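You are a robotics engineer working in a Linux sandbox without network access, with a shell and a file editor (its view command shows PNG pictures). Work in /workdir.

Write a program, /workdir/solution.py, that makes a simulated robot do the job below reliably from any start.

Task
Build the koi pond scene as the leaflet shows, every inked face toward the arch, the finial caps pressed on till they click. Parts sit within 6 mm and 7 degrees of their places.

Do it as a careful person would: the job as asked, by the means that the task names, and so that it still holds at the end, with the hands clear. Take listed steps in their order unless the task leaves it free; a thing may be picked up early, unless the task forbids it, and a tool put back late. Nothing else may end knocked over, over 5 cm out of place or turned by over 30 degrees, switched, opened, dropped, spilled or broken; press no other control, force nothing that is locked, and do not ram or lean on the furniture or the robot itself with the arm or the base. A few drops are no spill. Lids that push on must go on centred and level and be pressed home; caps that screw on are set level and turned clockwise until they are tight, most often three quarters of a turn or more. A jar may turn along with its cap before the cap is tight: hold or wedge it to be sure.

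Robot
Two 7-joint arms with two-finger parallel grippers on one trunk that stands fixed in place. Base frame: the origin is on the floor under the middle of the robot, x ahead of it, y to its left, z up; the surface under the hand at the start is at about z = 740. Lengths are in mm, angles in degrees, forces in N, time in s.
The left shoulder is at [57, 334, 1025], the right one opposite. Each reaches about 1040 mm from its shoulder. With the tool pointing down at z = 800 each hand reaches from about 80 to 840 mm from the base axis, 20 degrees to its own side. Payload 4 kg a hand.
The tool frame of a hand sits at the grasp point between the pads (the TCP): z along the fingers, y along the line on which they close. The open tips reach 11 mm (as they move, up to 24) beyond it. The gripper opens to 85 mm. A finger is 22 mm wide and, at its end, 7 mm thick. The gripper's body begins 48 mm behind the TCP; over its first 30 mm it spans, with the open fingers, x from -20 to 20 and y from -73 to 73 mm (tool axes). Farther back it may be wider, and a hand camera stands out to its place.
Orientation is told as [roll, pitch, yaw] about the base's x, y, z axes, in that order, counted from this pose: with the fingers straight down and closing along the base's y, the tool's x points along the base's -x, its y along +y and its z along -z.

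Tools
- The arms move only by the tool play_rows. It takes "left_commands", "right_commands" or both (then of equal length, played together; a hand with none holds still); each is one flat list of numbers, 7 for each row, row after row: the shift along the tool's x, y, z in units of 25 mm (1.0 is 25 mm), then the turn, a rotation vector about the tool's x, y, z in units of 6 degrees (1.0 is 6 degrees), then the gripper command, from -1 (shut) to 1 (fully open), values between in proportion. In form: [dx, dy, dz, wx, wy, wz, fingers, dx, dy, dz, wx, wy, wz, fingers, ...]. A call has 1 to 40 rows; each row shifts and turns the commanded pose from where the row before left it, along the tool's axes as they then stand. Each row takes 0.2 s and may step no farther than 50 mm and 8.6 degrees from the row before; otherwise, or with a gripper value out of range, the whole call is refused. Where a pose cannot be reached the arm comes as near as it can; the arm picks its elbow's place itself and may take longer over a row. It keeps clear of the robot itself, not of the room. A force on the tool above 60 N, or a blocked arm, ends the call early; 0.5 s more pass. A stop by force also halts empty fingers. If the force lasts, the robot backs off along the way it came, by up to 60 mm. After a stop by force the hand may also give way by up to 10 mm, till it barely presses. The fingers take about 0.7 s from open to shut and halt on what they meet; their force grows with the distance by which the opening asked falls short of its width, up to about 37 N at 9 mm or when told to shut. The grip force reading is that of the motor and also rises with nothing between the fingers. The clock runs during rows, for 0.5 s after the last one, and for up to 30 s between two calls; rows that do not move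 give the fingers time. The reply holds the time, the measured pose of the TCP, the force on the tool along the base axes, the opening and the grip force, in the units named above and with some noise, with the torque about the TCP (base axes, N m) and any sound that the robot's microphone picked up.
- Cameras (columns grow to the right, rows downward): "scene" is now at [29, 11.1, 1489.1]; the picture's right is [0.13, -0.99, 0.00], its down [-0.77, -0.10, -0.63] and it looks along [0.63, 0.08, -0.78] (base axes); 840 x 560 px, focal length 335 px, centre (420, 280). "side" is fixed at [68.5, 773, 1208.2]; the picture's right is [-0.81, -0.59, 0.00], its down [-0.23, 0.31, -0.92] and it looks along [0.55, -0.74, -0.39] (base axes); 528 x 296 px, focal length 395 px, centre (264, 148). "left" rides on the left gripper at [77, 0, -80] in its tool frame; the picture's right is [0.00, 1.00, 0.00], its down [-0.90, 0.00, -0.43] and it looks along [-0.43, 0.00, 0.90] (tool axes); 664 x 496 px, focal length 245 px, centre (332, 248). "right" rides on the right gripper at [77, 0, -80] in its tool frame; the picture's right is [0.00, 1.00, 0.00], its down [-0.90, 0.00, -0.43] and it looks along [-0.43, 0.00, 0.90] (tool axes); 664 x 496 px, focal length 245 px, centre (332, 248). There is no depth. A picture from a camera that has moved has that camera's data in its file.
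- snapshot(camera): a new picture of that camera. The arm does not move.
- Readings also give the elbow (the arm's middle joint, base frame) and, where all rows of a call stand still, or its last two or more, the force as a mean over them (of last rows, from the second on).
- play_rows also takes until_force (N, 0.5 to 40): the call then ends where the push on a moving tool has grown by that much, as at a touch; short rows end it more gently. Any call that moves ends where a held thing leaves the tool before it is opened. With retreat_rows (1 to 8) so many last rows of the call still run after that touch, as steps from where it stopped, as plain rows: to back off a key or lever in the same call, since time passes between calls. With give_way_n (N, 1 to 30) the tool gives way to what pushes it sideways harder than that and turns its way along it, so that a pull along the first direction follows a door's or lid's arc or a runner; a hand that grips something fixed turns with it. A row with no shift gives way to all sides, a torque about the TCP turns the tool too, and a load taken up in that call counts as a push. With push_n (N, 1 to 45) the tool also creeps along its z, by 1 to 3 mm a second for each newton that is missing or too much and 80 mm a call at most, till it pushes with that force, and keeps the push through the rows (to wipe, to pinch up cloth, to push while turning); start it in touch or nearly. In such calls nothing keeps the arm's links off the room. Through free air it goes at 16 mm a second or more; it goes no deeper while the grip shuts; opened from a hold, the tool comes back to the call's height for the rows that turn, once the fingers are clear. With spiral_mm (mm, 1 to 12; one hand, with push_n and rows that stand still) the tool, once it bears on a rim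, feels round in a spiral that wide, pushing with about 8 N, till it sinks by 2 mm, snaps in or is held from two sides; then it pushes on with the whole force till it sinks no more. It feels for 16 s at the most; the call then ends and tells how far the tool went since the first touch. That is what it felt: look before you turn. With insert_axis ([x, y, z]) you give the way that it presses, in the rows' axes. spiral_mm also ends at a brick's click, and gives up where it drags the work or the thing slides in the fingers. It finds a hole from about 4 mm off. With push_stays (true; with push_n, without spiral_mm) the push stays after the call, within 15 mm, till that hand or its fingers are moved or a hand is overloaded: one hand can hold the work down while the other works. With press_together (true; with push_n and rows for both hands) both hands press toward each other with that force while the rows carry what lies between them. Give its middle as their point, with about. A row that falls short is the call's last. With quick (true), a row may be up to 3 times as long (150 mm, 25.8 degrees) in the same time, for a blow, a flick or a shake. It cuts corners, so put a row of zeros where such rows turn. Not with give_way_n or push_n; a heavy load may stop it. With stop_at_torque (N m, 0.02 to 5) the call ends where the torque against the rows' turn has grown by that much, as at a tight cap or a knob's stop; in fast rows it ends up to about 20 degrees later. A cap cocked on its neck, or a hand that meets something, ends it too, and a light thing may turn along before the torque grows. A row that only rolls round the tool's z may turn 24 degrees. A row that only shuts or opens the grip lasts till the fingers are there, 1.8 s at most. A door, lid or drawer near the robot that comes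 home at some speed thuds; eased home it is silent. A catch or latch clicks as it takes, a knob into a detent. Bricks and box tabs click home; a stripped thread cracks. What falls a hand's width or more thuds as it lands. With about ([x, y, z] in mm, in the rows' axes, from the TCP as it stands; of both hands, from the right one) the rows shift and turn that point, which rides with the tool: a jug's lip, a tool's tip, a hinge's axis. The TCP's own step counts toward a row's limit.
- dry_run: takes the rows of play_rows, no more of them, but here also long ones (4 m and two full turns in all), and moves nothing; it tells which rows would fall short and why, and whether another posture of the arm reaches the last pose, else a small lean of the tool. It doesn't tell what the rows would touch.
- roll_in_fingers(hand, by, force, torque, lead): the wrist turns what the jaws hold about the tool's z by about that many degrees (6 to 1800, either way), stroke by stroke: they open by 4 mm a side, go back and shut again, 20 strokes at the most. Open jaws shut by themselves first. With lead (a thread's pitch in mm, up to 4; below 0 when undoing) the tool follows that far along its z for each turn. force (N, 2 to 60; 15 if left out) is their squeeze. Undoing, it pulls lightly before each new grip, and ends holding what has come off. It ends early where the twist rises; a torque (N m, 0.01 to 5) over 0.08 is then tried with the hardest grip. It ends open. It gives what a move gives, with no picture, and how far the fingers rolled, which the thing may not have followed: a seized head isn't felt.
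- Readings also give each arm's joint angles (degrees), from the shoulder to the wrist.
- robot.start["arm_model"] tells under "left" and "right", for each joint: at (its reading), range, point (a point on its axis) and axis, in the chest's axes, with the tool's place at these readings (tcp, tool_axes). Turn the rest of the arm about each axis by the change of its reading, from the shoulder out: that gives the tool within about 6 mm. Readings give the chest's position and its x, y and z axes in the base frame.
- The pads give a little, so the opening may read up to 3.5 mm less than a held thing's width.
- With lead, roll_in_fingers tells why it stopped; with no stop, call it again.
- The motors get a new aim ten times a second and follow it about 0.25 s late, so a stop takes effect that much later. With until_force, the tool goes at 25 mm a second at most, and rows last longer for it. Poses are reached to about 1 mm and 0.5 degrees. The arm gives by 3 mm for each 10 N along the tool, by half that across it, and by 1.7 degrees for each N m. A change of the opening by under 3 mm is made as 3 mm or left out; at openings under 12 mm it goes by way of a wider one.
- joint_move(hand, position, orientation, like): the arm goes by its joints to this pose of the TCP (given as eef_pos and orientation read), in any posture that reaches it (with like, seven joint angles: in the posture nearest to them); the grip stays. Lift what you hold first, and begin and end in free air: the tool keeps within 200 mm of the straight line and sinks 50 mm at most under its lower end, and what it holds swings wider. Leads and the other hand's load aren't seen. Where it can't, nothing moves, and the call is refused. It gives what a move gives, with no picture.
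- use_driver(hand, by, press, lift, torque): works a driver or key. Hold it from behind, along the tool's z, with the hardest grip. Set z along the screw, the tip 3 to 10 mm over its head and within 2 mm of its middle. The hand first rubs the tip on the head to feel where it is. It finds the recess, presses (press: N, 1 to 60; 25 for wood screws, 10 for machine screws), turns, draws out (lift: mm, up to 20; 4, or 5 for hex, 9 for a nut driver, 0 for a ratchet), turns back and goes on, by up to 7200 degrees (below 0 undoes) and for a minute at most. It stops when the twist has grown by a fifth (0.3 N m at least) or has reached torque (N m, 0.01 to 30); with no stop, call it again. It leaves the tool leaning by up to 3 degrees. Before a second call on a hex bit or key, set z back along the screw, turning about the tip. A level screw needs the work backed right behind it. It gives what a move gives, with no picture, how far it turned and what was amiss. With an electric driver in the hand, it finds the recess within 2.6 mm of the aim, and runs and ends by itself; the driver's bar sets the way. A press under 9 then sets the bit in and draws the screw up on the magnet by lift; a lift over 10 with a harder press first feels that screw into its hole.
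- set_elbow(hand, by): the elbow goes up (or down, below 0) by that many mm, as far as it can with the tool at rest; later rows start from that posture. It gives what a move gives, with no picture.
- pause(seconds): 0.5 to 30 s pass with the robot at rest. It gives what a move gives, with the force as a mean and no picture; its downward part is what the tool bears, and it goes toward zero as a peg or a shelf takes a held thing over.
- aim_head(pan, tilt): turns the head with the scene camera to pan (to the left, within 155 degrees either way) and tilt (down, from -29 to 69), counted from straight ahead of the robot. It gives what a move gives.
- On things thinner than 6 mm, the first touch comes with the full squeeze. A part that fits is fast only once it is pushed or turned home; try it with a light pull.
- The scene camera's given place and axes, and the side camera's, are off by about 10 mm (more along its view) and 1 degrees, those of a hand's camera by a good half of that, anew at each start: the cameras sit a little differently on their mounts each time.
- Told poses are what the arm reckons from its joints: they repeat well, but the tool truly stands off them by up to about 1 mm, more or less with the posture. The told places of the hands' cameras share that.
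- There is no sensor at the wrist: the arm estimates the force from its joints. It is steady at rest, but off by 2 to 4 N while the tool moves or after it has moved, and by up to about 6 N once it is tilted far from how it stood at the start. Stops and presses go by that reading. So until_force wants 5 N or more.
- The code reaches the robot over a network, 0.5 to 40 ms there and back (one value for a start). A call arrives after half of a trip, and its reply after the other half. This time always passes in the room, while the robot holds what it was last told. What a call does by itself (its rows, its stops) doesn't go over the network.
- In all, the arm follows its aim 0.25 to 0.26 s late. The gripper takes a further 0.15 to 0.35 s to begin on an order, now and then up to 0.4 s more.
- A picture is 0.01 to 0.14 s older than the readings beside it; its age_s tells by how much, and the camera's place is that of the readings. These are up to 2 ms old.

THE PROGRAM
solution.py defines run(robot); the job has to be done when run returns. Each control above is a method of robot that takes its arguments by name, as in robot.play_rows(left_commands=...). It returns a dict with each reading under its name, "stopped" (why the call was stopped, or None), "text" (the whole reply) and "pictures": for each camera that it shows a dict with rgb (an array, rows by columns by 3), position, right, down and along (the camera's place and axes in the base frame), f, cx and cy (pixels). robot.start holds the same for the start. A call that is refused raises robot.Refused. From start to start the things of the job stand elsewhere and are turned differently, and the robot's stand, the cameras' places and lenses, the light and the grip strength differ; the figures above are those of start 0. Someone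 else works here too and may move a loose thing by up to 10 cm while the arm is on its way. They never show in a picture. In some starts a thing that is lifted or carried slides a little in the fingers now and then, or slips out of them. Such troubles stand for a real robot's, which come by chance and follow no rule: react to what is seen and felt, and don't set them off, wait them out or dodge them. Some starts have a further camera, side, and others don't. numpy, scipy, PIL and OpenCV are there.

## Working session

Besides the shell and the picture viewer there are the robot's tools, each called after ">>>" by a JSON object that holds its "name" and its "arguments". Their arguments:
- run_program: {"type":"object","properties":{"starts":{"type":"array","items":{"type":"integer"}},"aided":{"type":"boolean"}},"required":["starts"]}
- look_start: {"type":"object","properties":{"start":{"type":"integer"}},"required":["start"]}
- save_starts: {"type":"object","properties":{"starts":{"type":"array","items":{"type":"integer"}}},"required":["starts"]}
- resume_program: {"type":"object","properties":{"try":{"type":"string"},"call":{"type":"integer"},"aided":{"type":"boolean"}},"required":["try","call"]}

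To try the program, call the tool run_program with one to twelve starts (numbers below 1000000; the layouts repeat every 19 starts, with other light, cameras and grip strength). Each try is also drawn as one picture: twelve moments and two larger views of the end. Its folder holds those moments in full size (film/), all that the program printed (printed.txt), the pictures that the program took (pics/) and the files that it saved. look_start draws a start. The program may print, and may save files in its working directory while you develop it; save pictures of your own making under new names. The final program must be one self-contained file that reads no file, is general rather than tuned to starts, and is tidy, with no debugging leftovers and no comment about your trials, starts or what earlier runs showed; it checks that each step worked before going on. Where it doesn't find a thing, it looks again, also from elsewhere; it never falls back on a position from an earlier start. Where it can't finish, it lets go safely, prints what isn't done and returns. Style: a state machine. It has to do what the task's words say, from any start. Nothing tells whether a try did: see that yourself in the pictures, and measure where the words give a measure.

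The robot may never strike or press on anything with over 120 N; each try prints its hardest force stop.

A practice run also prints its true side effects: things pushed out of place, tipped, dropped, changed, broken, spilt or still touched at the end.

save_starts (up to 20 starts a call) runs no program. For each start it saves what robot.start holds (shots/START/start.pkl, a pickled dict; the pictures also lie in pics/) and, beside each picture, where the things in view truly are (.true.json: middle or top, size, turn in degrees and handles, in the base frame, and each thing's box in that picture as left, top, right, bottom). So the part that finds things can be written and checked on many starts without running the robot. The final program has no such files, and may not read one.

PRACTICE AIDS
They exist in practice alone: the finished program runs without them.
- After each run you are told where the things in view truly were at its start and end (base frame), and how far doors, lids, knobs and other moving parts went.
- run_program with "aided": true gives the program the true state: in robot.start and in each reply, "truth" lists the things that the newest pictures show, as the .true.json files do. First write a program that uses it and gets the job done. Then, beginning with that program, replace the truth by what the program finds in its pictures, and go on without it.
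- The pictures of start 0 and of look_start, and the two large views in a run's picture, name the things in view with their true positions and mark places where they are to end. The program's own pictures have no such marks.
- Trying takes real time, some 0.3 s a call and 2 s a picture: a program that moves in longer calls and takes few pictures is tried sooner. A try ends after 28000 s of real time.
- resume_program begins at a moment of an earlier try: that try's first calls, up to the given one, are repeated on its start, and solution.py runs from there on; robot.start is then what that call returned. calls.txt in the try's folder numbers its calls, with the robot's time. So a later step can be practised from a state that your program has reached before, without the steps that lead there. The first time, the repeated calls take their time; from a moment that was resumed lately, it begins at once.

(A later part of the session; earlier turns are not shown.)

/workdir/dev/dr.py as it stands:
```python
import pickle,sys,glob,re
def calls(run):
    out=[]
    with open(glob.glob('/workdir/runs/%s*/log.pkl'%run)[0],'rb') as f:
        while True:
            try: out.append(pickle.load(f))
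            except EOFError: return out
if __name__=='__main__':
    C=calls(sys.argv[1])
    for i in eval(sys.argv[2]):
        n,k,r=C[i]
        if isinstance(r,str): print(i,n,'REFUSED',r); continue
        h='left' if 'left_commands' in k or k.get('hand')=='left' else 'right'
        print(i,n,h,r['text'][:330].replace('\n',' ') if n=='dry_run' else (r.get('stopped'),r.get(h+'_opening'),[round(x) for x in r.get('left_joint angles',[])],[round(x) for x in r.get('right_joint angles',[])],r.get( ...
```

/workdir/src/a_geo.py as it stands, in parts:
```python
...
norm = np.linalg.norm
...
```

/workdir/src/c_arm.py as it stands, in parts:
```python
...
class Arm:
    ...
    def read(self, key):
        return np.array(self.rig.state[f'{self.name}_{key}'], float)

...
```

>>> {"name": "run_program", "arguments": {"starts": [0]}}

```text
start 0: the program ran to its end; ended at 20 s after 9 calls; force stops 0; side effects: none; picture: runs/021_start0/film.png
truly, at the start (base frame, mm): sky panel middle [700.0, 355.0, 822.0], turned -90.0 degrees; reed cutout middle [700.0, -75.0, 813.0], turned -90.0 degrees; reed cutout middle [700.0, -235.0, 813.0], turned -90.0 degrees; wave panel middle [640.0, 355.0, 794.0], turned -90.0 degrees; koi cutout middle [625.0, -235.0, 801.0], turned -90.0 degrees; koi cutout middle [625.0, -65.0, 801.0], turned -90.0 degrees; wave panel middle [580.0, 355.0, 786.0], turned -90.0 degrees; koi cutout middle [625.0, -150.0, 792.0], turned -90.0 degrees; koi cutout middle [550.0, -235.0, 792.0], turned -90.0 degrees; wave panel middle [520.0, 355.0, 778.0], turned -90.0 degrees; lily cutout middle [550.0, -70.0, 782.0], turned -90.0 degrees; lily cutout middle [550.0, -150.0, 782.0], turned -90.0 degrees; pebble panel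 middle [460.0, 355.0, 771.0], turned -90.0 degrees; arch post middle [700.0, -128.0, 829.0], turned -90.0 degrees; arch post middle [700.0, -182.0, 829.0], turned -90.0 degrees; arch beam middle [468.0, 100.0, 757.0], turned -90.0 degrees
truly, at the end (base frame, mm): sky panel middle [700.0, 355.0, 822.0], turned -90.0 degrees; reed cutout middle [700.0, -75.0, 813.0], turned -90.0 degrees; reed cutout middle [700.0, -235.0, 813.0], turned -90.0 degrees; wave panel middle [640.0, 355.0, 794.0], turned -90.0 degrees; koi cutout middle [625.0, -235.0, 801.0], turned -90.0 degrees; koi cutout middle [625.0, -65.0, 801.0], turned -90.0 degrees; wave panel middle [580.0, 355.0, 786.0], turned -90.0 degrees; koi cutout middle [625.0, -150.0, 792.0], turned -90.0 degrees; koi cutout middle [550.0, -235.0, 792.0], turned -90.0 degrees; wave panel middle [520.0, 355.0, 778.0], turned -90.0 degrees; lily cutout middle [550.0, -70.0, 782.0], turned -90.0 degrees; lily cutout middle [550.0, -150.0, 782.0], turned -90.0 degrees; pebble panel middle [460.0, 355.0, 771.0], turned -90.0 degrees; arch post middle [700.0, -128.0, 829.0], turned -90.0 degrees; arch post middle [700.0, -182.0, 829.0], turned -90.0 degrees; arch beam middle [468.0, 100.0, 757.0], turned -90.0 degrees
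[517.9, -164.5, 1039.2] [0.0, 0.0, 0.0] 'e: 0.1\nright_joint angles: [1.7, 28.1, -30.2, 74.7, 13.9, 80.9, 148.9]\nright_elbow: [255.0, -330.0, 1397.0]\nright hand out of reach, approached as far as the arm can: row 1\nchest position: [-0.1, 0.1, 1024.8]\nchest axes: [[1.0, 0.0, 0.0], [0.0, 1.0, 0.0], [0.0, 0.0, 1.0]]\nhead pan, tilt: [7.5, 50.9]'
10.1 None [244.0, -310.1, 1403.0] [8.1, 26.4, -19.0, 75.0, 8.5, 80.0, 153.3] [517.8, -164.8, 1039.1] [-0.1, 0.0, 0.0] 'ce: 0.1\nright_joint angles: [8.1, 26.4, -19.0, 75.0, 8.5, 80.0, 153.3]\nright_elbow: [244.0, -310.1, 1403.0]\nright hand out of reach, approached as far as the arm can: row 1\nchest position: [-0.1, 0.1, 1024.8]\nchest axes: [[1.0, 0.0, 0.0], [0.0, 1.0, 0.0], [0.0, 0.0, 1.0]]\nhead pan, tilt: [7.5, 50.9]'
13.0 None [297.1, -324.1, 1372.1] [2.8, 34.6, -15.0, 101.2, -38.9, 42.9, 104.1] [500.2, -49.9, 900.5] [-0.3, 35.0, -89.9] "ght_joint angles: [2.8, 34.6, -15.0, 101.2, -38.9, 42.9, 104.1]\nright_elbow: [297.1, -324.1, 1372.1]\nright joints allow a turn about the tool's z of: [300.0, -160.0]\nchest position: [-0.2, 0.1, 1024.8]\nchest axes: [[1.0, 0.0, 0.0001], [0.0, 1.0, 0.0], [-0.0001, 0.0, 1.0]]\nhead pan, tilt: [7.5, 50.9]"
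13.8 None [296.1, -324.0, 1373.2] [2.8, 34.4, -15.1, 101.6, -39.2, 42.4, 104.1] [499.8, -49.8, 900.3] [-0.2, 35.0, -90.3] ' 0.1\nright_joint angles: [2.8, 34.4, -15.1, 101.6, -39.2, 42.4, 104.1]\nright_elbow: [296.1, -324.0, 1373.2]\nright hand out of reach, approached as far as the arm can: row 1\nchest position: [-0.1, 0.1, 1024.8]\nchest axes: [[1.0, 0.0, 0.0], [0.0, 1.0, 0.0], [0.0, 0.0, 1.0]]\nhead pan, tilt: [7.5, 50.9]'
17.1 None [362.0, -482.9, 1274.1] [-25.2, 54.4, -68.5, 100.5, 28.7, 38.1, 46.1] [500.0, -49.7, 900.4] [-0.2, 35.0, -90.2] 'que: [-0.01, -0.18, -0.28]\nright_opening: 85.1\nright_grasp_force: 0.0\nright_joint angles: [-25.2, 54.4, -68.5, 100.5, 28.7, 38.1, 46.1]\nright_elbow: [362.0, -482.9, 1274.1]\nchest position: [-0.1, 0.1, 1024.8]\nchest axes: [[1.0, 0.0, 0.0], [0.0, 1.0, 0.0], [0.0, 0.0, 1.0]]\nhead pan, tilt: [7.5, 50.9]'
20.2 None [301.9, -341.9, 1369.0] [-1.5, 35.4, -21.8, 101.5, -34.0, 40.3, 99.8] [499.8, -49.7, 900.6] [-0.2, 35.0, -90.2] ' 0.1\nright_joint angles: [-1.5, 35.4, -21.8, 101.5, -34.0, 40.3, 99.8]\nright_elbow: [301.9, -341.9, 1369.0]\nright hand out of reach, approached as far as the arm can: row 1\nchest position: [-0.1, 0.1, 1024.8]\nchest axes: [[1.0, 0.0, 0.0], [0.0, 1.0, 0.0], [0.0, 0.0, 1.0]]\nhead pan, tilt: [7.5, 50.9]'
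```

```bash
cd /workdir/dev; cut -c1-120 ../runs/021_start0/printed.txt | head -6; cat ../tmp/f15.out; tail -5 ../tmp/f15_0/notes.txt | cut -c1-200; cat > el.py <<'E'
from dr import *
import numpy as np
from scipy.spatial.transform import Rotation as Ro
C=calls(sys.argv[1])
for h,s in ('left',1),('right',-1):
    last=None; print(h)
    for i,(n,k,r) in enumerate(C):
        if isinstance(r,str) or h+'_elbow' not in r: continue
        R=Ro.from_euler('xyz',r[h+'_orientation'],degrees=True).as_matrix()@np.diag([-1,1,-1]); W=np.array(r[h+'_eef_pos'])-309*R[:,2]; S=np.array([57,334*s,1025]); E=np.array(r[h+'_elbow'])
        a=(W-S)/np.linalg.norm(W-S); o=np.cross([0,0,1],a)*s; o/=np.linalg.norm(o); u=np.cross(a,o)*s
        ang=np.degrees(np.arctan2((E-S)@o,(E-S)@u)); q=np.array(r[h+'_joint angles'])
        if last is None or abs(ang-last)>20 or n=='joint_move' and k['hand']==h:
            last=ang; print('%d%s:%d(%d,%d,%d)'%(i,'S' if n=='joint_move' else '',ang,q[2],q[4],q[5]),end=' ')
    print()
E
python el.py 020_start22; python el.py 020_start30
```

```text
1.6 None [248.0, -316.1, 1400.9] [6.2, 26.9, -22.3, 74.9, 10.1, 80.3, 152.0] [517.9, -164.8, 1039.0] [-0.1, 0.1, 0.0] 'e
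3.9 None [319.9, -409.2, 1345.9] [-14.9, 41.0, -70.4, 74.1, 38.2, 89.7, 130.0] [518.2, -164.8, 1038.9] [0.0, 0.0, 0.0] '
5.8 None [404.0, -438.0, 1242.9] [-15.3, 59.6, -102.5, 74.0, 62.7, 108.6, 113.4] [518.1, -164.6, 1038.9] [0.0, 0.0, 0.1]
8.9 None [255.0, -330.0, 1397.0] [1.7, 28.1, -30.2, 74.7, 13.9, 80.9, 148.9] [517.9, -164.5, 1039.2] [0.0, 0.0, 0.0] 'e:
10.1 None [244.0, -310.1, 1403.0] [8.1, 26.4, -19.0, 75.0, 8.5, 80.0, 153.3] [517.8, -164.8, 1039.1] [-0.1, 0.0, 0.0] 'c
13.0 None [297.1, -324.1, 1372.1] [2.8, 34.6, -15.0, 101.2, -38.9, 42.9, 104.1] [500.2, -49.9, 900.5] [-0.3, 35.0, -89.9
15 0 t 778 real 105 swings 9 noroute 46 | The scene is built. |  []
 799  772.4 CHECK right cap  real 104
 801  773.4   look right #109 100 100 [565. 150. 769.   0.] err [0. 0. 0.] q [-16  60 -46  91 -42  52 122]
 801  773.4     match cap 1 0.80 [-76.01 -98.99 134.     0.    -0.   105.  ]
 801  773.4     match cap 1 0.80 [-76.01 -98.99 134.     0.    -0.   105.  ]
 801  773.4 FINISH   real 104
left
0:25(-66,19,82) 2S:40(-101,30,79) 60:8(-13,57,39) 72:-31(39,105,-94) 80:-6(58,171,-71) 221:-27(32,134,-97) 294:-2(22,174,-71) 334:-24(51,140,-9) 392:-2(29,173,-71) 401:-54(90,87,-39) 697:-16(80,164,-74) 776:-46(81,98,-23) 841:-26(91,156,-77) 901:-57(83,138,-69) 905:-14(80,165,-73) 923:43(96,154,-11) 929:-62(-67,150,-31) 940S:8(-34,57,78) 942:29(-53,65,100) 967:65(-107,44,89) 
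right
0:17(-44,13,80) 4S:39(-101,30,78) 101:79(-90,69,84) 105:26(-42,69,49) 114:50(-49,13,97) 129:111(-118,92,106) 133:83(-97,99,96) 143:59(-106,49,99) 146S:5(-45,-43,63) 148:30(-36,-19,42) 173:-61(76,-58,67) 184:-32(117,-31,68) 185S:2(-29,-12,70) 188:38(-39,20,81) 416:17(-37,45,34) 476S:5(-34,39,74) 502S:5(-34,39,74) 514:54(-105,40,85) 519:26(-59,89,43) 534:75(-120,59,50) 535S:6(-34,29,80) 561S:5(-36,40,75) 573:52(-104,39,84) 578:24(-57,88,42) 592:76(-120,58,50) 593S:6(-32,29,80) 619S:5(-33,39,74) 631:51(-104,38,83) 636:22(-64,73,42) 649S:6(-34,29,80) 675S:5(-35,40,75) 687:51(-103,38,83) 718:16(-35,74,37) 834:40(-44,17,83) 978:76(-79,9,44) 1008:53(-96,34,95) 1009S:2(-34,-6,70) 1011:28(-32,21,61) 1024:2(-1,38,44) 1031:-33(45,-35,83) 1036:-12(28,-36,35) 1043S:7(-35,9,82) 1053:27(-46,28,73) 1054:74(-73,-15,52) 1068:43(-99,33,81) 
left
0:30(-62,23,81) 2S:39(-100,29,78) 64:10(-18,57,47) 76:45(-57,-7,40) 80:20(-32,6,49) 84:43(-120,28,79) 108:-19(-132,-17,0) 148:23(46,14,73) 156:0(4,40,39) 170:34(51,21,76) 175:2(-12,70,42) 193:38(-47,-60,40) 219:-34(-126,7,0) 239:38(-120,26,78) 244:0(-164,54,26) 264:-27(-133,66,5) 276:35(-120,23,76) 392:-22(-125,14,4) 467:71(-135,54,68) 468S:45(-127,41,77) 588:-28(-120,14,17) 642:61(-122,37,88) 651:-27(-124,8,14) 717:24(-122,16,73) 725:-14(-146,47,28) 747:52(-121,33,83) 752:2(-158,56,29) 761S:-2(-31,2,83) 763:31(-51,28,90) 772:85(-83,12,24) 804:11(-131,7,71) 895S:-5(-22,26,69) 897:36(-45,72,66) 908:88(-79,22,24) 961:25(-74,65,51) 989:91(-138,56,91) 990S:0(-42,41,81) 1002:24(48,14,73) 1012:0(-4,45,26) 1031:21(-27,-72,63) 1094:-17(-137,56,16) 1117:50(-120,31,81) 1122:2(-160,54,27) 1131S:-10(-32,-11,73) 1133:28(-56,17,69) 1142:84(-82,11,22) 1163:10(-132,8,71) 1179S:-7(-32,32,68) 1181:28(-56,81,59) 1257:65(-124,39,90) 1277:-21(-132,30,34) 1331:65(-124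,39,89) 1441:-29(-127,11,19) 1452:66(-124,39,90) 1479:12(-136,52,38) 1483:-17(-151,34,68) 1512:47(-134,75,82) 1513S:0(-34,-8,88) 1515:40(-42,28,83) 1524:115(-109,40,60) 1556:81(-129,45,100) 
right
0:17(-38,13,80) 4S:39(-101,29,78) 22:17(-26,82,40) 46:40(-51,-20,24) 50:12(-14,-1,56) 101S:33(-110,0,71) 173:90(-81,17,13) 195:-6(-105,49,27) 200:-37(-124,-5,85) 282:5(-94,-13,85) 287:38(-55,13,78) 352:18(41,11,72) 360:-11(20,32,33) 455:32(-121,22,75) 486:-29(-136,2,27) 549S:-15(-35,-14,71) 551:23(-49,18,45) 555:-27(72,-40,14) 570S:0(-7,9,87) 596:20(-20,18,76) 624:65(-99,53,65) 628:14(-63,51,40) 683:53(-122,33,84) 770:-52(-53,-33,87) 774:-122(-37,-84,97) 788S:-1(-28,22,83) 790:35(-52,51,98) 795S:-8(-27,-10,74) 797:37(-55,24,84) 807S:22(-45,12,84) 808S:-5(-34,-2,81) 810:25(-51,21,72) 815:108(-126,58,94) 819:70(-118,47,77) 823:22(-89,41,50) 827:68(-106,36,85) 842S:-7(-47,-24,83) 867S:-3(-32,-4,84) 873:24(-48,14,69) 877:51(-103,44,49) 882:2(-134,37,40) 892:38(-120,26,78) 919S:8(-42,-31,89) 921:31(-42,-17,70) 925:5(-19,-12,44) 941:-78(99,-62,99) 1007:-27(101,-34,101) 1008S:59(-79,-23,68) 1033:-3(-156,54,31) 1044:-23(-141,-25,83) 1055:3(-121,-5,82) 1067:-22(-142,-16,43) 1072:-78(-78,-69,69) 1079:-41(-45,-34,75) 1080S:-11(-43,-8,78) 1082:35(-52,39,53) 1120:94(-90,38,15) 1144:-11(-99,42,26) 1149:-37(-124,-6,81) 1154S:-10(-29,-11,73) 1156:36(-55,23,82) 1219:-1(-4,-3,72) 1233:-136(-42,-101,107) 1249:-106(-49,-72,92) 1261:-76(-43,-49,98) 1262S:-10(-34,-17,76) 1264:33(-44,20,69) 1303:68(-87,59,74) 1307:18(-41,69,37) 1315:47(-49,34,111) 1319:68(-87,59,74) 1323:17(-41,70,37) 1333:43(-57,26,91) 1341:12(-46,64,40) 1349:47(-49,36,104) 1357:8(-13,50,40) 1377:30(-30,18,107) 1384:71(-89,61,76) 1388:19(-42,72,37) 1408:47(-49,34,110) 1413:69(-89,61,74) 1417:18(-40,73,36) 1426:45(-54,38,89) 1436:21(-34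,19,60) 1455:48(-57,26,93) 1465:22(-29,25,55) 1506:45(-79,53,50) 1542:71(-81,68,72) 1559:34(-65,25,40) 1573:87(-131,46,102) 
```

```bash
cd /workdir/dev; cat > el2.py <<'E'
from dr import *
import numpy as np,re,glob
for run in sys.argv[1:]:
    C=calls(run); L=open(glob.glob('/workdir/runs/'+run+'*/notes.txt')[0]).read().split('\n'); arm=None
    for l in L:
        w=l.split()
        if len(w)<3: continue
        if w[2]=='plan': arm=w[3]
        if w[2] in('PICK','CARRY','ALIGN') and arm:
            i=int(w[0])
            while isinstance(C[i][2],str) or arm+'_joint angles' not in C[i][2]: i-=1
            q=np.round(C[i][2][arm+'_joint angles']).astype(int)
            if w[2]=='PICK': print('\n',w[0],w[3][:3],w[4][:4],arm[0],end=' ')
            print(w[2][0],*q[[0,1,2,4,5,6]],end=' ')
        if w[2]=='joint_move': print('SWING',w[3][0],end=' ')
E
python el2.py 020_start22 020_start30 | cut -c1-170
```

```text
SWING l SWING r 
 84 lef reed r P -12 43 -50 52 53 126 C -25 69 -51 7 66 87 
 111 lef reed r P 30 62 -35 43 94 78 
 139 lef reed r P 14 68 -80 80 105 69 SWING r C -21 58 -37 -18 38 -116 A 14 72 -38 -7 48 -107 
 176 rig reed r P 65 59 76 -58 67 -175 SWING r C 8 65 -40 22 74 60 A 21 68 -37 22 78 53 
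 218 sky real l P 3 32 19 158 -41 26 C -8 60 32 136 -93 -61 A 18 53 32 134 -82 -78 
 255 blu wave l P 4 27 20 156 -32 31 C -29 74 22 123 -106 -48 A -5 59 18 119 -83 -47 
 285 ora koi r P -15 38 -54 56 49 116 C -25 56 -50 14 57 76 A 20 66 -42 18 63 50 
 320 whi koi r P 13 43 -43 52 56 108 C 5 55 -37 18 62 56 A 23 64 -34 18 73 50 
 348 tea wave l P 12 23 31 142 -28 46 C -29 71 26 120 -107 -34 A -5 59 21 112 -86 -37 
 383 yel koi r P 6 37 -37 48 46 113 C -4 52 -32 7 54 70 A 30 64 -26 9 65 48 
 419 red koi r P -5 25 -38 45 35 117 C 0 40 -23 13 53 64 A 31 61 -19 14 77 46 
 449 gre wave l P 41 38 82 109 -53 84 C 32 64 84 114 -82 -24 A 54 69 85 110 -88 -62 SWING r C 54 69 85 110 -88 -62 A 54 69 84 110 -88 -62 SWING r SWING r C 32 52 59 94 -1
 701 lef lily r P -4 40 -59 66 53 92 
 724 lef lily r P 20 42 -33 36 71 64 C 2 46 -33 20 52 52 A 34 65 -30 22 73 38 
 760 rig lily r P 18 37 -38 52 49 97 C 17 49 -26 19 58 45 A 32 60 -24 19 72 40 
 790 peb real l P 43 27 81 112 -41 88 C 4 61 70 115 -92 -5 A 36 60 70 104 -88 -34 
 831 lef post r P -4 45 -50 52 59 125 C -7 61 -44 20 72 68 A 34 63 -36 21 67 36 
 868 rig post r P 4 45 -45 50 60 122 C 8 63 -36 24 82 62 A 18 49 -36 22 66 39 
 903 bea real r P -76 29 -100 33 80 153 C 29 57 -35 29 51 25 A 29 55 -38 25 79 36 SWING l 
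 965 lef cap r P -36 54 -79 63 56 166 C 9 48 -39 59 59 38 SWING r 
 1013 rig cap r P 0 58 -32 22 61 -151 
 1038 rig cap r P 40 27 29 -37 35 -110 SWING r C 6 46 -37 41 49 66 SWING l SWING r 
 88 lef reed r P 157 -28 132 45 39 129 C 152 -49 141 4 55 88 SWING r A 17 59 -44 20 53 43 
 127 rig reed r P 2 39 -51 54 54 106 C 7 52 -36 26 67 49 A 20 54 -34 26 71 41 C 20 54 -34 26 71 41 A 20 54 -34 25 72 41 C -117 -34 -124 -52 77 92 A -132 -53 -130 -61 74 9
 292 sky real l P -47 34 -63 51 43 138 C -37 49 -45 14 68 89 A -11 46 -43 13 58 64 A -12 46 -44 12 58 64 A -12 46 -44 12 58 64 
 344 blu wave l P -49 28 -59 52 32 135 C -60 76 -50 -2 82 117 A -45 71 -55 -10 47 109 
 375 ora koi r P 17 15 -1 14 24 150 C 10 32 10 -22 52 103 A 44 49 10 -20 63 60 
 412 whi koi r P 44 24 3 21 34 123 C 36 38 14 -15 57 74 A 45 48 14 -15 67 60 SWING l 
 472 tea wave l P -64 35 -81 68 40 116 C -70 76 -63 13 74 107 A -49 72 -64 9 40 91 
 501 yel koi r P -134 -21 -156 -1 25 157 SWING r SWING r 
 574 yel koi r P 20 34 -28 31 66 67 C 8 38 -23 19 53 52 A 40 56 -21 18 76 33 
 611 red koi r P -11 12 -38 41 24 119 
 634 red koi r P -4 26 -52 38 62 59 C -22 35 -46 28 46 51 A 20 49 -39 30 63 29 
 674 gre wave l P -164 -10 -156 -5 28 176 C -157 -33 -134 -36 44 136 A -128 -42 -136 -37 55 97 
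 708 lef lily r P -14 33 -72 68 51 78 C -16 44 -55 40 45 32 A 23 56 -49 40 60 17 C 23 57 -47 41 57 16 A 23 56 -49 40 60 17 SWING l SWING r SWING r C 13 39 -54 27 75 -153 
 890 lef lily l P -139 12 -131 8 72 -173 SWING l SWING r C -76 50 -129 46 101 129 A -76 50 -130 46 101 129 C -5 22 -75 65 52 66 A -5 22 -75 65 52 66 SWING l SWING r C -11
 1075 rig lily r P -82 -65 -78 -70 70 -156 SWING r C 0 46 -51 40 52 24 A 19 53 -49 40 62 18 C 20 55 -47 41 59 17 A 19 53 -48 39 61 18 SWING l SWING r C 10 37 -53 24 73 -1
 1210 peb real l P -67 38 -89 51 56 126 C -76 51 -60 29 46 91 A -30 45 -53 22 29 60 
 1252 lef post r P -116 -75 -65 -82 96 -135 SWING r C -14 48 -44 23 62 62 A 33 52 -39 26 62 22 
 1363 rig post r P 42 54 -11 21 88 75 
 1394 rig post r P 17 44 -37 39 77 69 
 1423 rig post r P 17 44 -36 39 76 69 C 0 57 -51 39 82 135 A 18 37 -34 20 57 33 
 1463 bea real r P 8 39 -71 53 54 132 C 38 49 -28 27 51 15 A 33 44 -32 23 76 26 
 1508 lef cap l P -83 -34 -152 35 68 55 SWING l C 44 69 -42 29 79 -65 
 1544 rig cap r P -19 69 -81 69 72 175 C -9 79 -66 40 82 94 
```

View /workdir/start0/pics/000_scene.png

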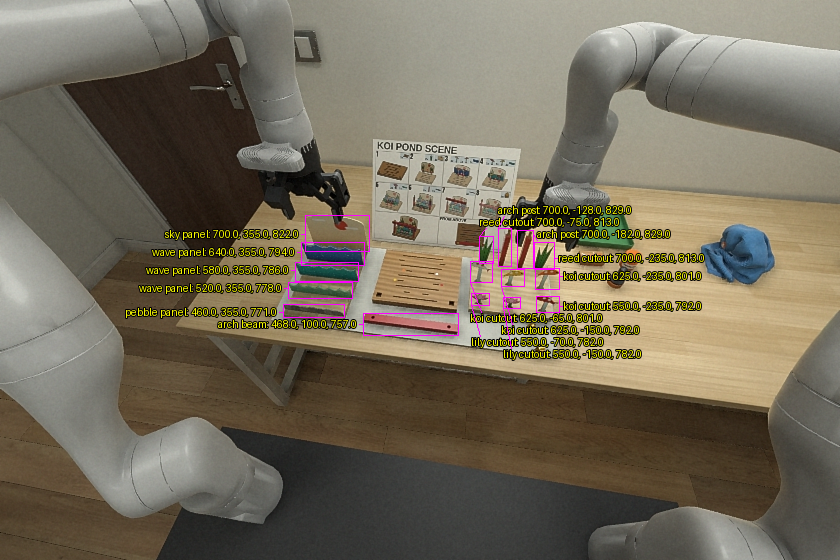

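```bash
cd /workdir; cat src/d_models.py
```

```text
# ---------------------------------------------------------------- finding a part in pictures

INK = dict(beige=(88, 78, 62), sun=(80, 30, 22), blue=(20, 36, 55), teal=(15, 49, 47), green=(34, 58, 43),
           reed=(28, 46, 22), grey=(37, 36, 32), stalk=(68, 73, 69), white=(85, 80, 75), orange=(86, 42, 16),
           yellow=(88, 68, 17), red=(63, 18, 16), pink=(74, 43, 54), lacquer=(74, 24, 20), peg=(64, 48, 31),
           gold=(74, 56, 14))                 # on an upright face, where the mat is (100, 100, 100)
SKYLIGHT = np.array([0.6, 0.7, 0.88])         # how much lighter a board is where it faces upward
WAYS = np.radians(np.arange(0, 360, 22.5))    # directions in a picture


def likeness(colours, inks):
    """How well colours agree with inks, from 0 to 1; they may be paler, lighter or darker."""
    a, b = colours + 4, np.asarray(inks, np.float32) + 4
    total, usual = a.sum(-1, keepdims=True), b.sum(-1, keepdims=True)
    tint, wanted = a / total - 1 / 3, b / usual - 1 / 3
    depth = norm(wanted, axis=-1)
    share = np.clip((tint * wanted).sum(-1) / depth ** 2, 0.6, 1.25)
    miss = ((tint - share[..., None] * wanted) ** 2).sum(-1) / (0.023 + 0.16 * depth) ** 2
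    shade = np.maximum(np.abs(np.log(total / usual)[..., 0] + 0.15) - 0.45, 0) / 0.45
    return np.exp(-0.5 * (miss + shade ** 2))


def moved(image, d):
    """The image with each pixel taken from d farther on."""
    return cv2.warpAffine(image, np.c_[np.eye(2), -d], image.shape[1::-1], borderMode=cv2.BORDER_REPLICATE)


@functools.lru_cache(4)
def contrasts(view):
    """The picture's colours and, for each of the WAYS, where they change along it rather than across it."""
    rgb = cv2.GaussianBlur(view.rgb * np.float32(100 / view.white), (0, 0), 0.6)
    steps = 1.6 * np.c_[np.cos(WAYS), np.sin(WAYS)]
    near = [moved(rgb, -step) for step in steps]
    change = [np.abs(a - near[k - len(WAYS) // 2]).sum(2) for k, a in enumerate(near)]
    return rgb, [np.clip((change[k] - change[k - len(WAYS) // 4]) / (0.2 * a.sum(2) + 7), 0, 1) for k, a in enumerate(near)]


@functools.lru_cache(16)
def borders(view, ink, radius):
    """For each of the WAYS, how well a patch of the ink ends that way within some pixels, from 0 to 3."""
    rgb, changes = contrasts(view)
    like = np.float32(np.maximum(likeness(rgb, ink), likeness(rgb, ink * (1 + SKYLIGHT))))
    disc = cv2.getStructuringElement(cv2.MORPH_ELLIPSE, (2 * radius + 1,) * 2)
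    return [np.uint8(3 * cv2.blur(cv2.dilate(moved(like, -1.9 * np.array([np.cos(way), np.sin(way)])) * change, disc), (radius | 1,) * 2) + 0.5)
            for way, change in zip(WAYS, changes)]


def trace(line, step):
    """Evenly spaced points along a line, with their directions."""
    d = np.diff(line, axis=0)
    ends = np.cumsum(norm(d, axis=1))
    n = max(1, round(ends[-1] / step))
    s = (np.arange(n) + 0.5) * ends[-1] / n
    i = np.searchsorted(ends, s)
    return line[i + 1] - unit(d[i]) * (ends[i] - s)[:, None], unit(d[i])


def attitudes(step, rolls):
    """Rotations that point the z axis every way, each with these turns about it."""
    angles = [(azimuth, tilt, roll) for tilt in span(0, 180, step) for roll in rolls
              for azimuth in np.linspace(0, 360, max(1, round(360 * np.sin(np.radians(tilt)) / step)), endpoint=False)]
    return Rotation.from_euler('ZYZ', angles, degrees=True).as_matrix()


class Model:
    """A part's looks.

    A subclass gives its main `ink`, a `cloud` of points within `low` and `high`, `contour(eye)`,
    `hides(eye, X)` and `facing(eye)`, which is 1 where it shows in full and 0 where it is seen end on.
    """
    lit = 0                                   # how much of the skylight its face takes

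    @property
    def size(self):
        return norm(self.high - self.low)

    @property
    def middle(self):
        return (self.low + self.high) / 2

    def faced(self, views, pose, hidden):
        return pose

    def outline(self, view, pose, hidden):
        """The contour's points in sight: outer and inner points, directions, one-pixel steps outward, inks."""
        eye = put(inv(pose), view.eye)
        X, inner, along, out, inks = self.contour(eye)
        across = unit(np.cross(X - eye, along))
        across *= (np.sign((across * out).sum(1)) * norm(X - eye, axis=1) / view.f)[:, None]
        seen = view.inside(view.project(put(pose, X))) & ~hidden(view, put(pose, X))
        return [a[seen] for a in (X, inner, along, across, inks * (1 + self.lit * abs(pose[2, 0]) * SKYLIGHT))]

    def scores(self, view, poses, hidden, gap=1.5, most=400):
        """For each of some like poses, the share of the contour with the right colour within and another without."""
        outline = self.outline(view, poses[len(poses) // 2], hidden)
        X, inner, _, across, inks = (a[::len(a) // most + 1] for a in outline)
        if len(X) < 10:
            return np.zeros(len(poses))
        result = []
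        for some in np.array_split(poses, len(poses) // 4000 + 1):
            a, b = (view.colours(put(some, P)) for P in (inner - gap * across, X + gap * across))
            contrast = np.minimum(np.abs(a - b).sum(2) / (0.25 * a.sum(2) + 7), 1)
            result.append((likeness(a, inks) * contrast).mean(1))
        return np.concatenate(result)

    def agreement(self, views, pose, hidden):
        """A pose's score in several pictures; each counts by how much of the part it shows."""
        eyes = [put(inv(pose), view.eye) for view in views]
        shares = [len(self.outline(view, pose, hidden)[0]) / len(self.contour(eye)[0]) * self.facing(eye - self.middle) for view, eye in zip(views, eyes)]
        return np.dot(shares, [self.scores(view, pose[None], hidden)[0] for view in views]) / max(sum(shares), 0.3 * len(views))

    def refine(self, views, pose, free, hidden):
        """Fits the contour to the edges in the pictures; `free` tells how far it may move along each axis of a twist."""
        start, v = pose, np.zeros(6)
        for reach in (2.5, 1.5, 1.5):
            found = []
            for view in views:
                X, inner, along, across, _ = self.outline(view, pose, hidden)
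                if len(X):
                    R = pose[:3, :3].T
                    pixels, n, offset, strength = view.edges(put(pose, X), along @ R, across @ R, reach)
                    rim = np.abs(((X - inner) * across).sum(1)) / (across ** 2).sum(1)
                    found.append((view, X, pixels + offset[:, None] * n, n, np.clip(strength / 20, 0, 1) / (0.2 * reach + 0.5 * rim)))
            if not found:
                break

            def residuals(v):
                T = start @ twist(v * free)
                return np.concatenate([((view.project(put(T, X)) - pixels) * n).sum(1) * weight for view, X, pixels, n, weight in found])
            v, _ = robust_fit(residuals, v, np.eye(6), 0)
            pose = start @ twist(v * free)
        return pose

    def match(self, views, batches, free, hidden):
        """The best pose out of batches of like poses, refined in all the pictures, and its score in the first."""
        view, leaders = views[0], []
        for poses in batches:
            scores = self.scores(view, poses, hidden, gap=2.2, most=70)
            leaders += [(scores[i] - 0.04 * k, poses[i]) for k, i in enumerate(np.argsort(-scores)[:4])]
        leaders.sort(key=lambda leader: -leader[0])
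        fitted = [self.refine(views, pose, free, hidden) for _, pose in leaders[:4]]
        return max(((pose, self.scores(view, pose[None], hidden)[0]) for pose in fitted), key=lambda found: found[1])

    def sweep(self, views, turns, low, high, step, taken):
        """Tries each rotation at all the places of a grid; gives each one's best pose, the best first.

        The part lies between the corners `low` and `high` in x and y, and so does its lowest point in z.
        `taken` marks in each picture the pixels that belong to other things.
        """
        hull = self.cloud[ConvexHull(self.cloud).vertices] @ turns.transpose(0, 2, 1)
        xs, ys, zs = (np.arange(a, b, step) for a, b in zip(low, high + (0, 0, np.ptp(hull[..., 2], axis=1).max() + 3 * step)))
        grid, strides = mesh(zs, xs, ys)[:, [1, 2, 0]], np.array([len(ys), 1, len(xs) * len(ys)])
        centre, count = (low + high) / 2 + (0, 0, 20), int((high[2] - low[2]) / step + 1) * strides[2]

        @functools.cache
        def volumes(j, ink):
            pixels = views[j].project(grid).reshape(-1, len(ys), 2).astype(np.float32)
            radius = max(1, round(step * views[j].f / norm(views[j].eye - centre)))
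            return [views[j].pick(pixels, image * ~taken[j], cv2.INTER_NEAREST).ravel() for image in borders(views[j], ink, radius)]
        found = []
        for R, corner in zip(turns, hull.min(1)):
            total, expected = np.zeros(count, np.uint8), 0
            for j, view in enumerate(views):
                eye = (view.eye - centre) @ R
                X, _, along, out, inks = self.contour(eye + self.middle)
                n = int(85 / len(views) * self.facing(eye))
                i = ((np.arange(n) + j / len(views)) * len(X) / max(n, 1)).astype(int)
                across = np.cross(along[i], unit(eye))
                d = view.project(centre + (across * np.sign((across * out[i]).sum(1))[:, None]) @ R.T) - view.project(centre)
                ways = np.round(np.arctan2(d[:, 1], d[:, 0]) / WAYS[1]).astype(int)
                offsets = np.round((X[i] @ R.T - corner) / step).clip(0).astype(int) @ strides
                for way, offset, ink in zip(ways.tolist(), offsets.tolist(), inks[i].tolist()):
                    total += volumes(j, tuple(ink))[way][offset:offset + count]
                expected += 1.2 * n
            found.append((total.max() - expected, frame(grid[total.argmax()] - corner, R)))
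        return [pose for _, pose in sorted(found, key=lambda match: -match[0])]

    def seek(self, views, turns, low, high, free, hidden, taken):
        """The poses with one of these rotations, or near one, that agree best with the pictures, and their scores.

        `free` tells along and about which of the room's axes it may be moved for a closer fit.
        """
        step, leaders, fitted = np.clip(self.size / 26, 2, 6), [], []
        for pose in self.sweep(views, turns, low, high, step, taken)[:300]:
            if len(leaders) < 12 and all(norm(put(pose, self.cloud) - put(other, self.cloud), axis=1).max() > 4 * step for other in leaders):
                leaders.append(pose)
        for pose in leaders:
            X = put(pose, self.cloud)
            near = turn(mesh(*[span(-8, 8, 4) if axis else 0 for axis in free[3:]])) @ pose[:3, :3]
            margin = 2 * step * (np.array(free[:3]) > 0)
            pose = self.sweep(views, near, X.min(0) - margin, np.r_[X.max(0)[:2], X[:, 2].min()] + margin, max(step / 2.5, 1.2), taken)[0]
            pose = self.refine(views, pose, np.abs(np.r_[free[:3] @ pose[:3, :3] ** 2, free[3:] @ pose[:3, :3] ** 2]), hidden)
            fitted.append((pose, self.agreement(views, pose, hidden)))
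        return sorted(fitted, key=lambda found: -found[1])


class Flat(Model):
    """A board, 3 mm thick, whose inked face looks along -x; its back is of one colour.

    Its outline and the marks on its face are anticlockwise lines of (y, z), each with the ink that lies within.
    """
    HALF, lit = 1.5, 1

    def __init__(self, ink, outline, marks=()):
        self.ink = INK[ink]
        lines = [(name, np.c_[np.zeros(len(line)), line], k < len(outline)) for k, (name, line) in enumerate(outline + list(marks))]
        self.polygon = np.vstack([line for _, line, rim in lines if rim])
        self.low, self.high = self.polygon.min(0) - (self.HALF, 0, 0), self.polygon.max(0) + (self.HALF, 0, 0)
        self.front, self.back = self.drawing([line for line in lines if line[0]]), self.drawing([(ink, self.polygon, True)])
        self.face = cv2.fillPoly(np.zeros((400, 400), np.uint8), [np.int32(self.polygon[:, 1:].round() + 200)], 1)
        self.shadow = cv2.dilate(self.face, np.ones((5, 5), np.uint8))
        grid = mesh(0, span(-90, 90, 5), span(-15, 130, 5))
        face = np.vstack([grid[self.within(self.face, grid)], trace(self.polygon, 4.0)[0]])
        self.cloud = np.vstack([face - (self.HALF, 0, 0), face + (self.HALF, 0, 0)])

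    def drawing(self, lines):
        """Points on lines, their directions along and outward, their inks, and whether they are on the rim."""
        traced = [(*trace(line, 3.0 if self.size > 150 else 2.0), INK[name], rim) for name, line, rim in lines]
        points, along = (np.vstack([t[k] for t in traced]) for k in (0, 1))
        return points, along, np.cross(along, (1, 0, 0)), *(np.array([t[k] for t in traced for _ in t[0]]) for k in (2, 3))

    @staticmethod
    def within(mask, X):
        i = np.clip(np.round(X[:, 1:]) + 200, 0, 399).astype(int)
        return mask[i[:, 1], i[:, 0]] > 0

    def facing(self, eye):
        return np.sqrt(abs(unit(eye)[0]))

    def hides(self, eye, X):
        behind = (X[:, 0] * eye[0] < 0) & (np.abs(X[:, 0]) > self.HALF + 1)
        t = eye[0] / np.where(behind, eye[0] - X[:, 0], 1)
        return behind & self.within(self.shadow, eye + t[:, None] * (X - eye))

    def contour(self, eye):
        points, along, out, inks, rim = self.front if eye[0] < 0 else self.back
        near = np.array([np.sign(eye[0]) * self.HALF, 0, 0])
        side_shows = rim & (((eye - points) * out).sum(1) > 0)
        return points + np.outer(np.where(side_shows, -1, 1), near), points + near, along, out, inks

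    def faced(self, views, pose, hidden):
        """The pose, or the one with the other face forward if the face in sight is patterned or plain when it should not be."""
        grain, share = np.array([self.pattern(view, pose, hidden) for view in views]).T
        k = share.argmax()
        if share[k] < 0.1 or (grain[k] > 0.03) == (put(inv(pose), views[k].eye)[0] < 0):
            return pose
        turned = self.refine(views, pose @ spin(z=180), np.ones(6), hidden)
        return turned if self.agreement(views, turned, hidden) > self.agreement(views, pose, hidden) - 0.12 else pose

    def pattern(self, view, pose, hidden):
        """How strongly the face that a picture shows is patterned, and how much of it shows."""
        eye = put(inv(pose), view.eye)
        X = mesh(np.sign(eye[0]) * self.HALF, span(-90, 90, 1.5), span(0, 126, 1.5))
        X = put(pose, X[self.within(cv2.erode(self.face, np.ones((9, 9), np.uint8)), X)])
        seen = view.inside(view.project(X)) & ~np.any([hidden(view, X + d) for d in mesh((-4, 4), (-4, 4), (-4, 4))], 0)
        fine, coarse = (cv2.GaussianBlur(view.rgb, (0, 0), blur) for blur in (0.6, 1.3))
        grain = view.pick(view.project(X)[None], np.abs(fine - coarse).sum(2) / (coarse.sum(2) + 30))[0]
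        return np.percentile(grain[seen], 96) if seen.any() else 0, seen.mean() * self.facing(eye - self.middle) ** 4


class Solid(Model):
    """A part made of convex bodies about the z axis, each given by its ink and its corners."""

    def __init__(self, *bodies):
        self.bodies = [(INK[ink], np.array(corners, float)) for ink, corners in bodies]
        self.ink = self.bodies[0][0]
        self.boxes = np.array([(corners.min(0), corners.max(0)) for _, corners in self.bodies])
        self.cloud = np.vstack([box_cloud(box, 5.0) if len(corners) == 8 else corners for box, (_, corners) in zip(self.boxes, self.bodies)])
        self.low, self.high = self.cloud.min(0), self.cloud.max(0)

    def facing(self, eye):
        return (1 - unit(eye)[np.argmax(self.high - self.low)] ** 2) ** 0.25

    def hides(self, eye, X):
        return boxes_hide(self.boxes + [[-1], [1]], eye, X)

    def contour(self, eye):
        axes = np.linalg.svd([self.middle - eye])[2]

        def flat(X):
            q = (X - eye) @ axes.T
            return np.float32(1000 * q[:, 1:] / q[:, :1])
        hulls = [corners[cv2.convexHull(flat(corners), returnPoints=False)[:, 0]] for _, corners in self.bodies]
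        pieces = []
        for (ink, corners), hull in zip(self.bodies, hulls):
            X, along = trace(np.vstack([hull, hull[:1]]), np.clip(self.size / 50, 1, 4))
            free = np.ones(len(X), bool)
            for other in (flat(other) for other in hulls if other is not hull):
                free &= [cv2.pointPolygonTest(other, (float(u), float(v)), True) < -4 for u, v in flat(X)]
            out, inner = X - hull.mean(0), X
            if len(corners) == 8:             # a box's face mirrors the room where it is seen at a slant
                arm = (X - corners.mean(0)) * (np.abs(along) < 0.5)
                facing = unit(eye - X) * np.sign(arm)
                inner = X - 2 * arm * (facing < 0) * (facing.max(1, keepdims=True) < 0.42)
            pieces.append([a[free] for a in (X, inner, along, out, np.tile(ink, (len(X), 1)))])
        return [np.vstack(a) for a in zip(*pieces)]
```

```bash
cd /workdir/dev; cat ed.py; grep -h "play_rows" ../runs/020*/notes.txt | grep -v until_force | cut -c14-150 | sed 's/F \[.*//' | sort | uniq -c | sort -rn | head; python nl.py 020_start30 100 300 | cut -c1-900
```

```text
def sub(f,a,b,c=1):
    f='/workdir/'+f; s=open(f).read(); assert s.count(a)>=1,(f,a); open(f,'w').write(s.replace(a,b) if c==0 else s.replace(a,b,c))
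      2    play_rows right {} stopped in row 4 (right hand): the held thing left the tool; the commanded pose is now the [] 
      1    play_rows right {} stopped in row 6 (right hand): the held thing left the tool; the commanded pose is now the ['heard: thud'] 
      1    play_rows right {} stopped in row 10 (right hand): the held thing left the tool; the commanded pose is now th [] 
      1    play_rows right {} stopped in row 1 (right hand): the held thing left the tool; the commanded pose is now the [] 
 | SWING right | ALIGN@104 0.55 | INSERT@110 0.47 0.46 | RELEASE@116 | CHECK@118 0.58 0.58
120 LOCATE right reed 0.59 | PLAN@127 | plan right usual w 3.0 off 0 tips [0 0 62] z [0 0.1 -1] part [84 -175 -3 0 0 0.1] | PICK@127 | CONSIDER@134 | CARRY@134 | ALIGN@138 0.40 0.40
145 RECOVER right reed the right reed is not seen in the fingers | CONSIDER@145 | CARRY@145 | ALIGN@152 0.46 0.46 | INSERT@159 0.21 0.23
167 RECOVER right reed the right reed is not seen in the fingers
167 PRESENT right reed | seek reed 2 0.61 [-60 -3.2 139 79 -0.4 -1.6] low 148.6 | HAND_OVER@181 | CONSIDER@191
191 PRESENT right reed | seek reed 2 0.55 [-59 -46 160 3.1 0 0.7] low 166.1 | HAND_OVER@202 | CONSIDER@212 | CARRY@212 | ALIGN@215 0.48 0.48 | INSERT@222 0.36 0.35
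226 RECOVER right reed the right reed is not seen in the fingers | CONSIDER@226 | CARRY@226 | ALIGN@229 0.45 0.45 | INSERT@233 0.39 0.39
237 RECOVER right reed the right reed is not seen in the fingers
237 PRESENT right reed | no route left [-146 -92 337] slack 175 | no route left [-161 -99 322] slack 196 | seek reed 2 0.14 [44 16 148 -14 -84 142] low 155.9
256 RECOVER right reed the right reed is not seen in the fingers | CONSIDER@256 | CARRY@256 | ALIGN@259 0.48 0.48 | INSERT@267 0.39 0.39
274 RECOVER right reed the right reed is not seen in the fingers
274 PRESENT right reed | no route right [-60 -87 156] slack 131
285 RECOVER right reed the right reed cannot be held out | CONSIDER@285 | CARRY@285 | right {} stopped in row 10 (right hand): the held thing left the tool; the commanded pose is now th [] F [-1.5, -0.8, 1.9] op 0.0 z 935.0
288 RECOVER right reed the right reed slipped out
288 LOCATE sky 0.79 | PLAN@292 | plan left usual w 3.0 off 0 tips [0 8 98] z [0 -0.3 -0.9] part [85 255 -3 0 0 0.1] | PICK@292 | CONSIDER@299 | CARRY@299
```

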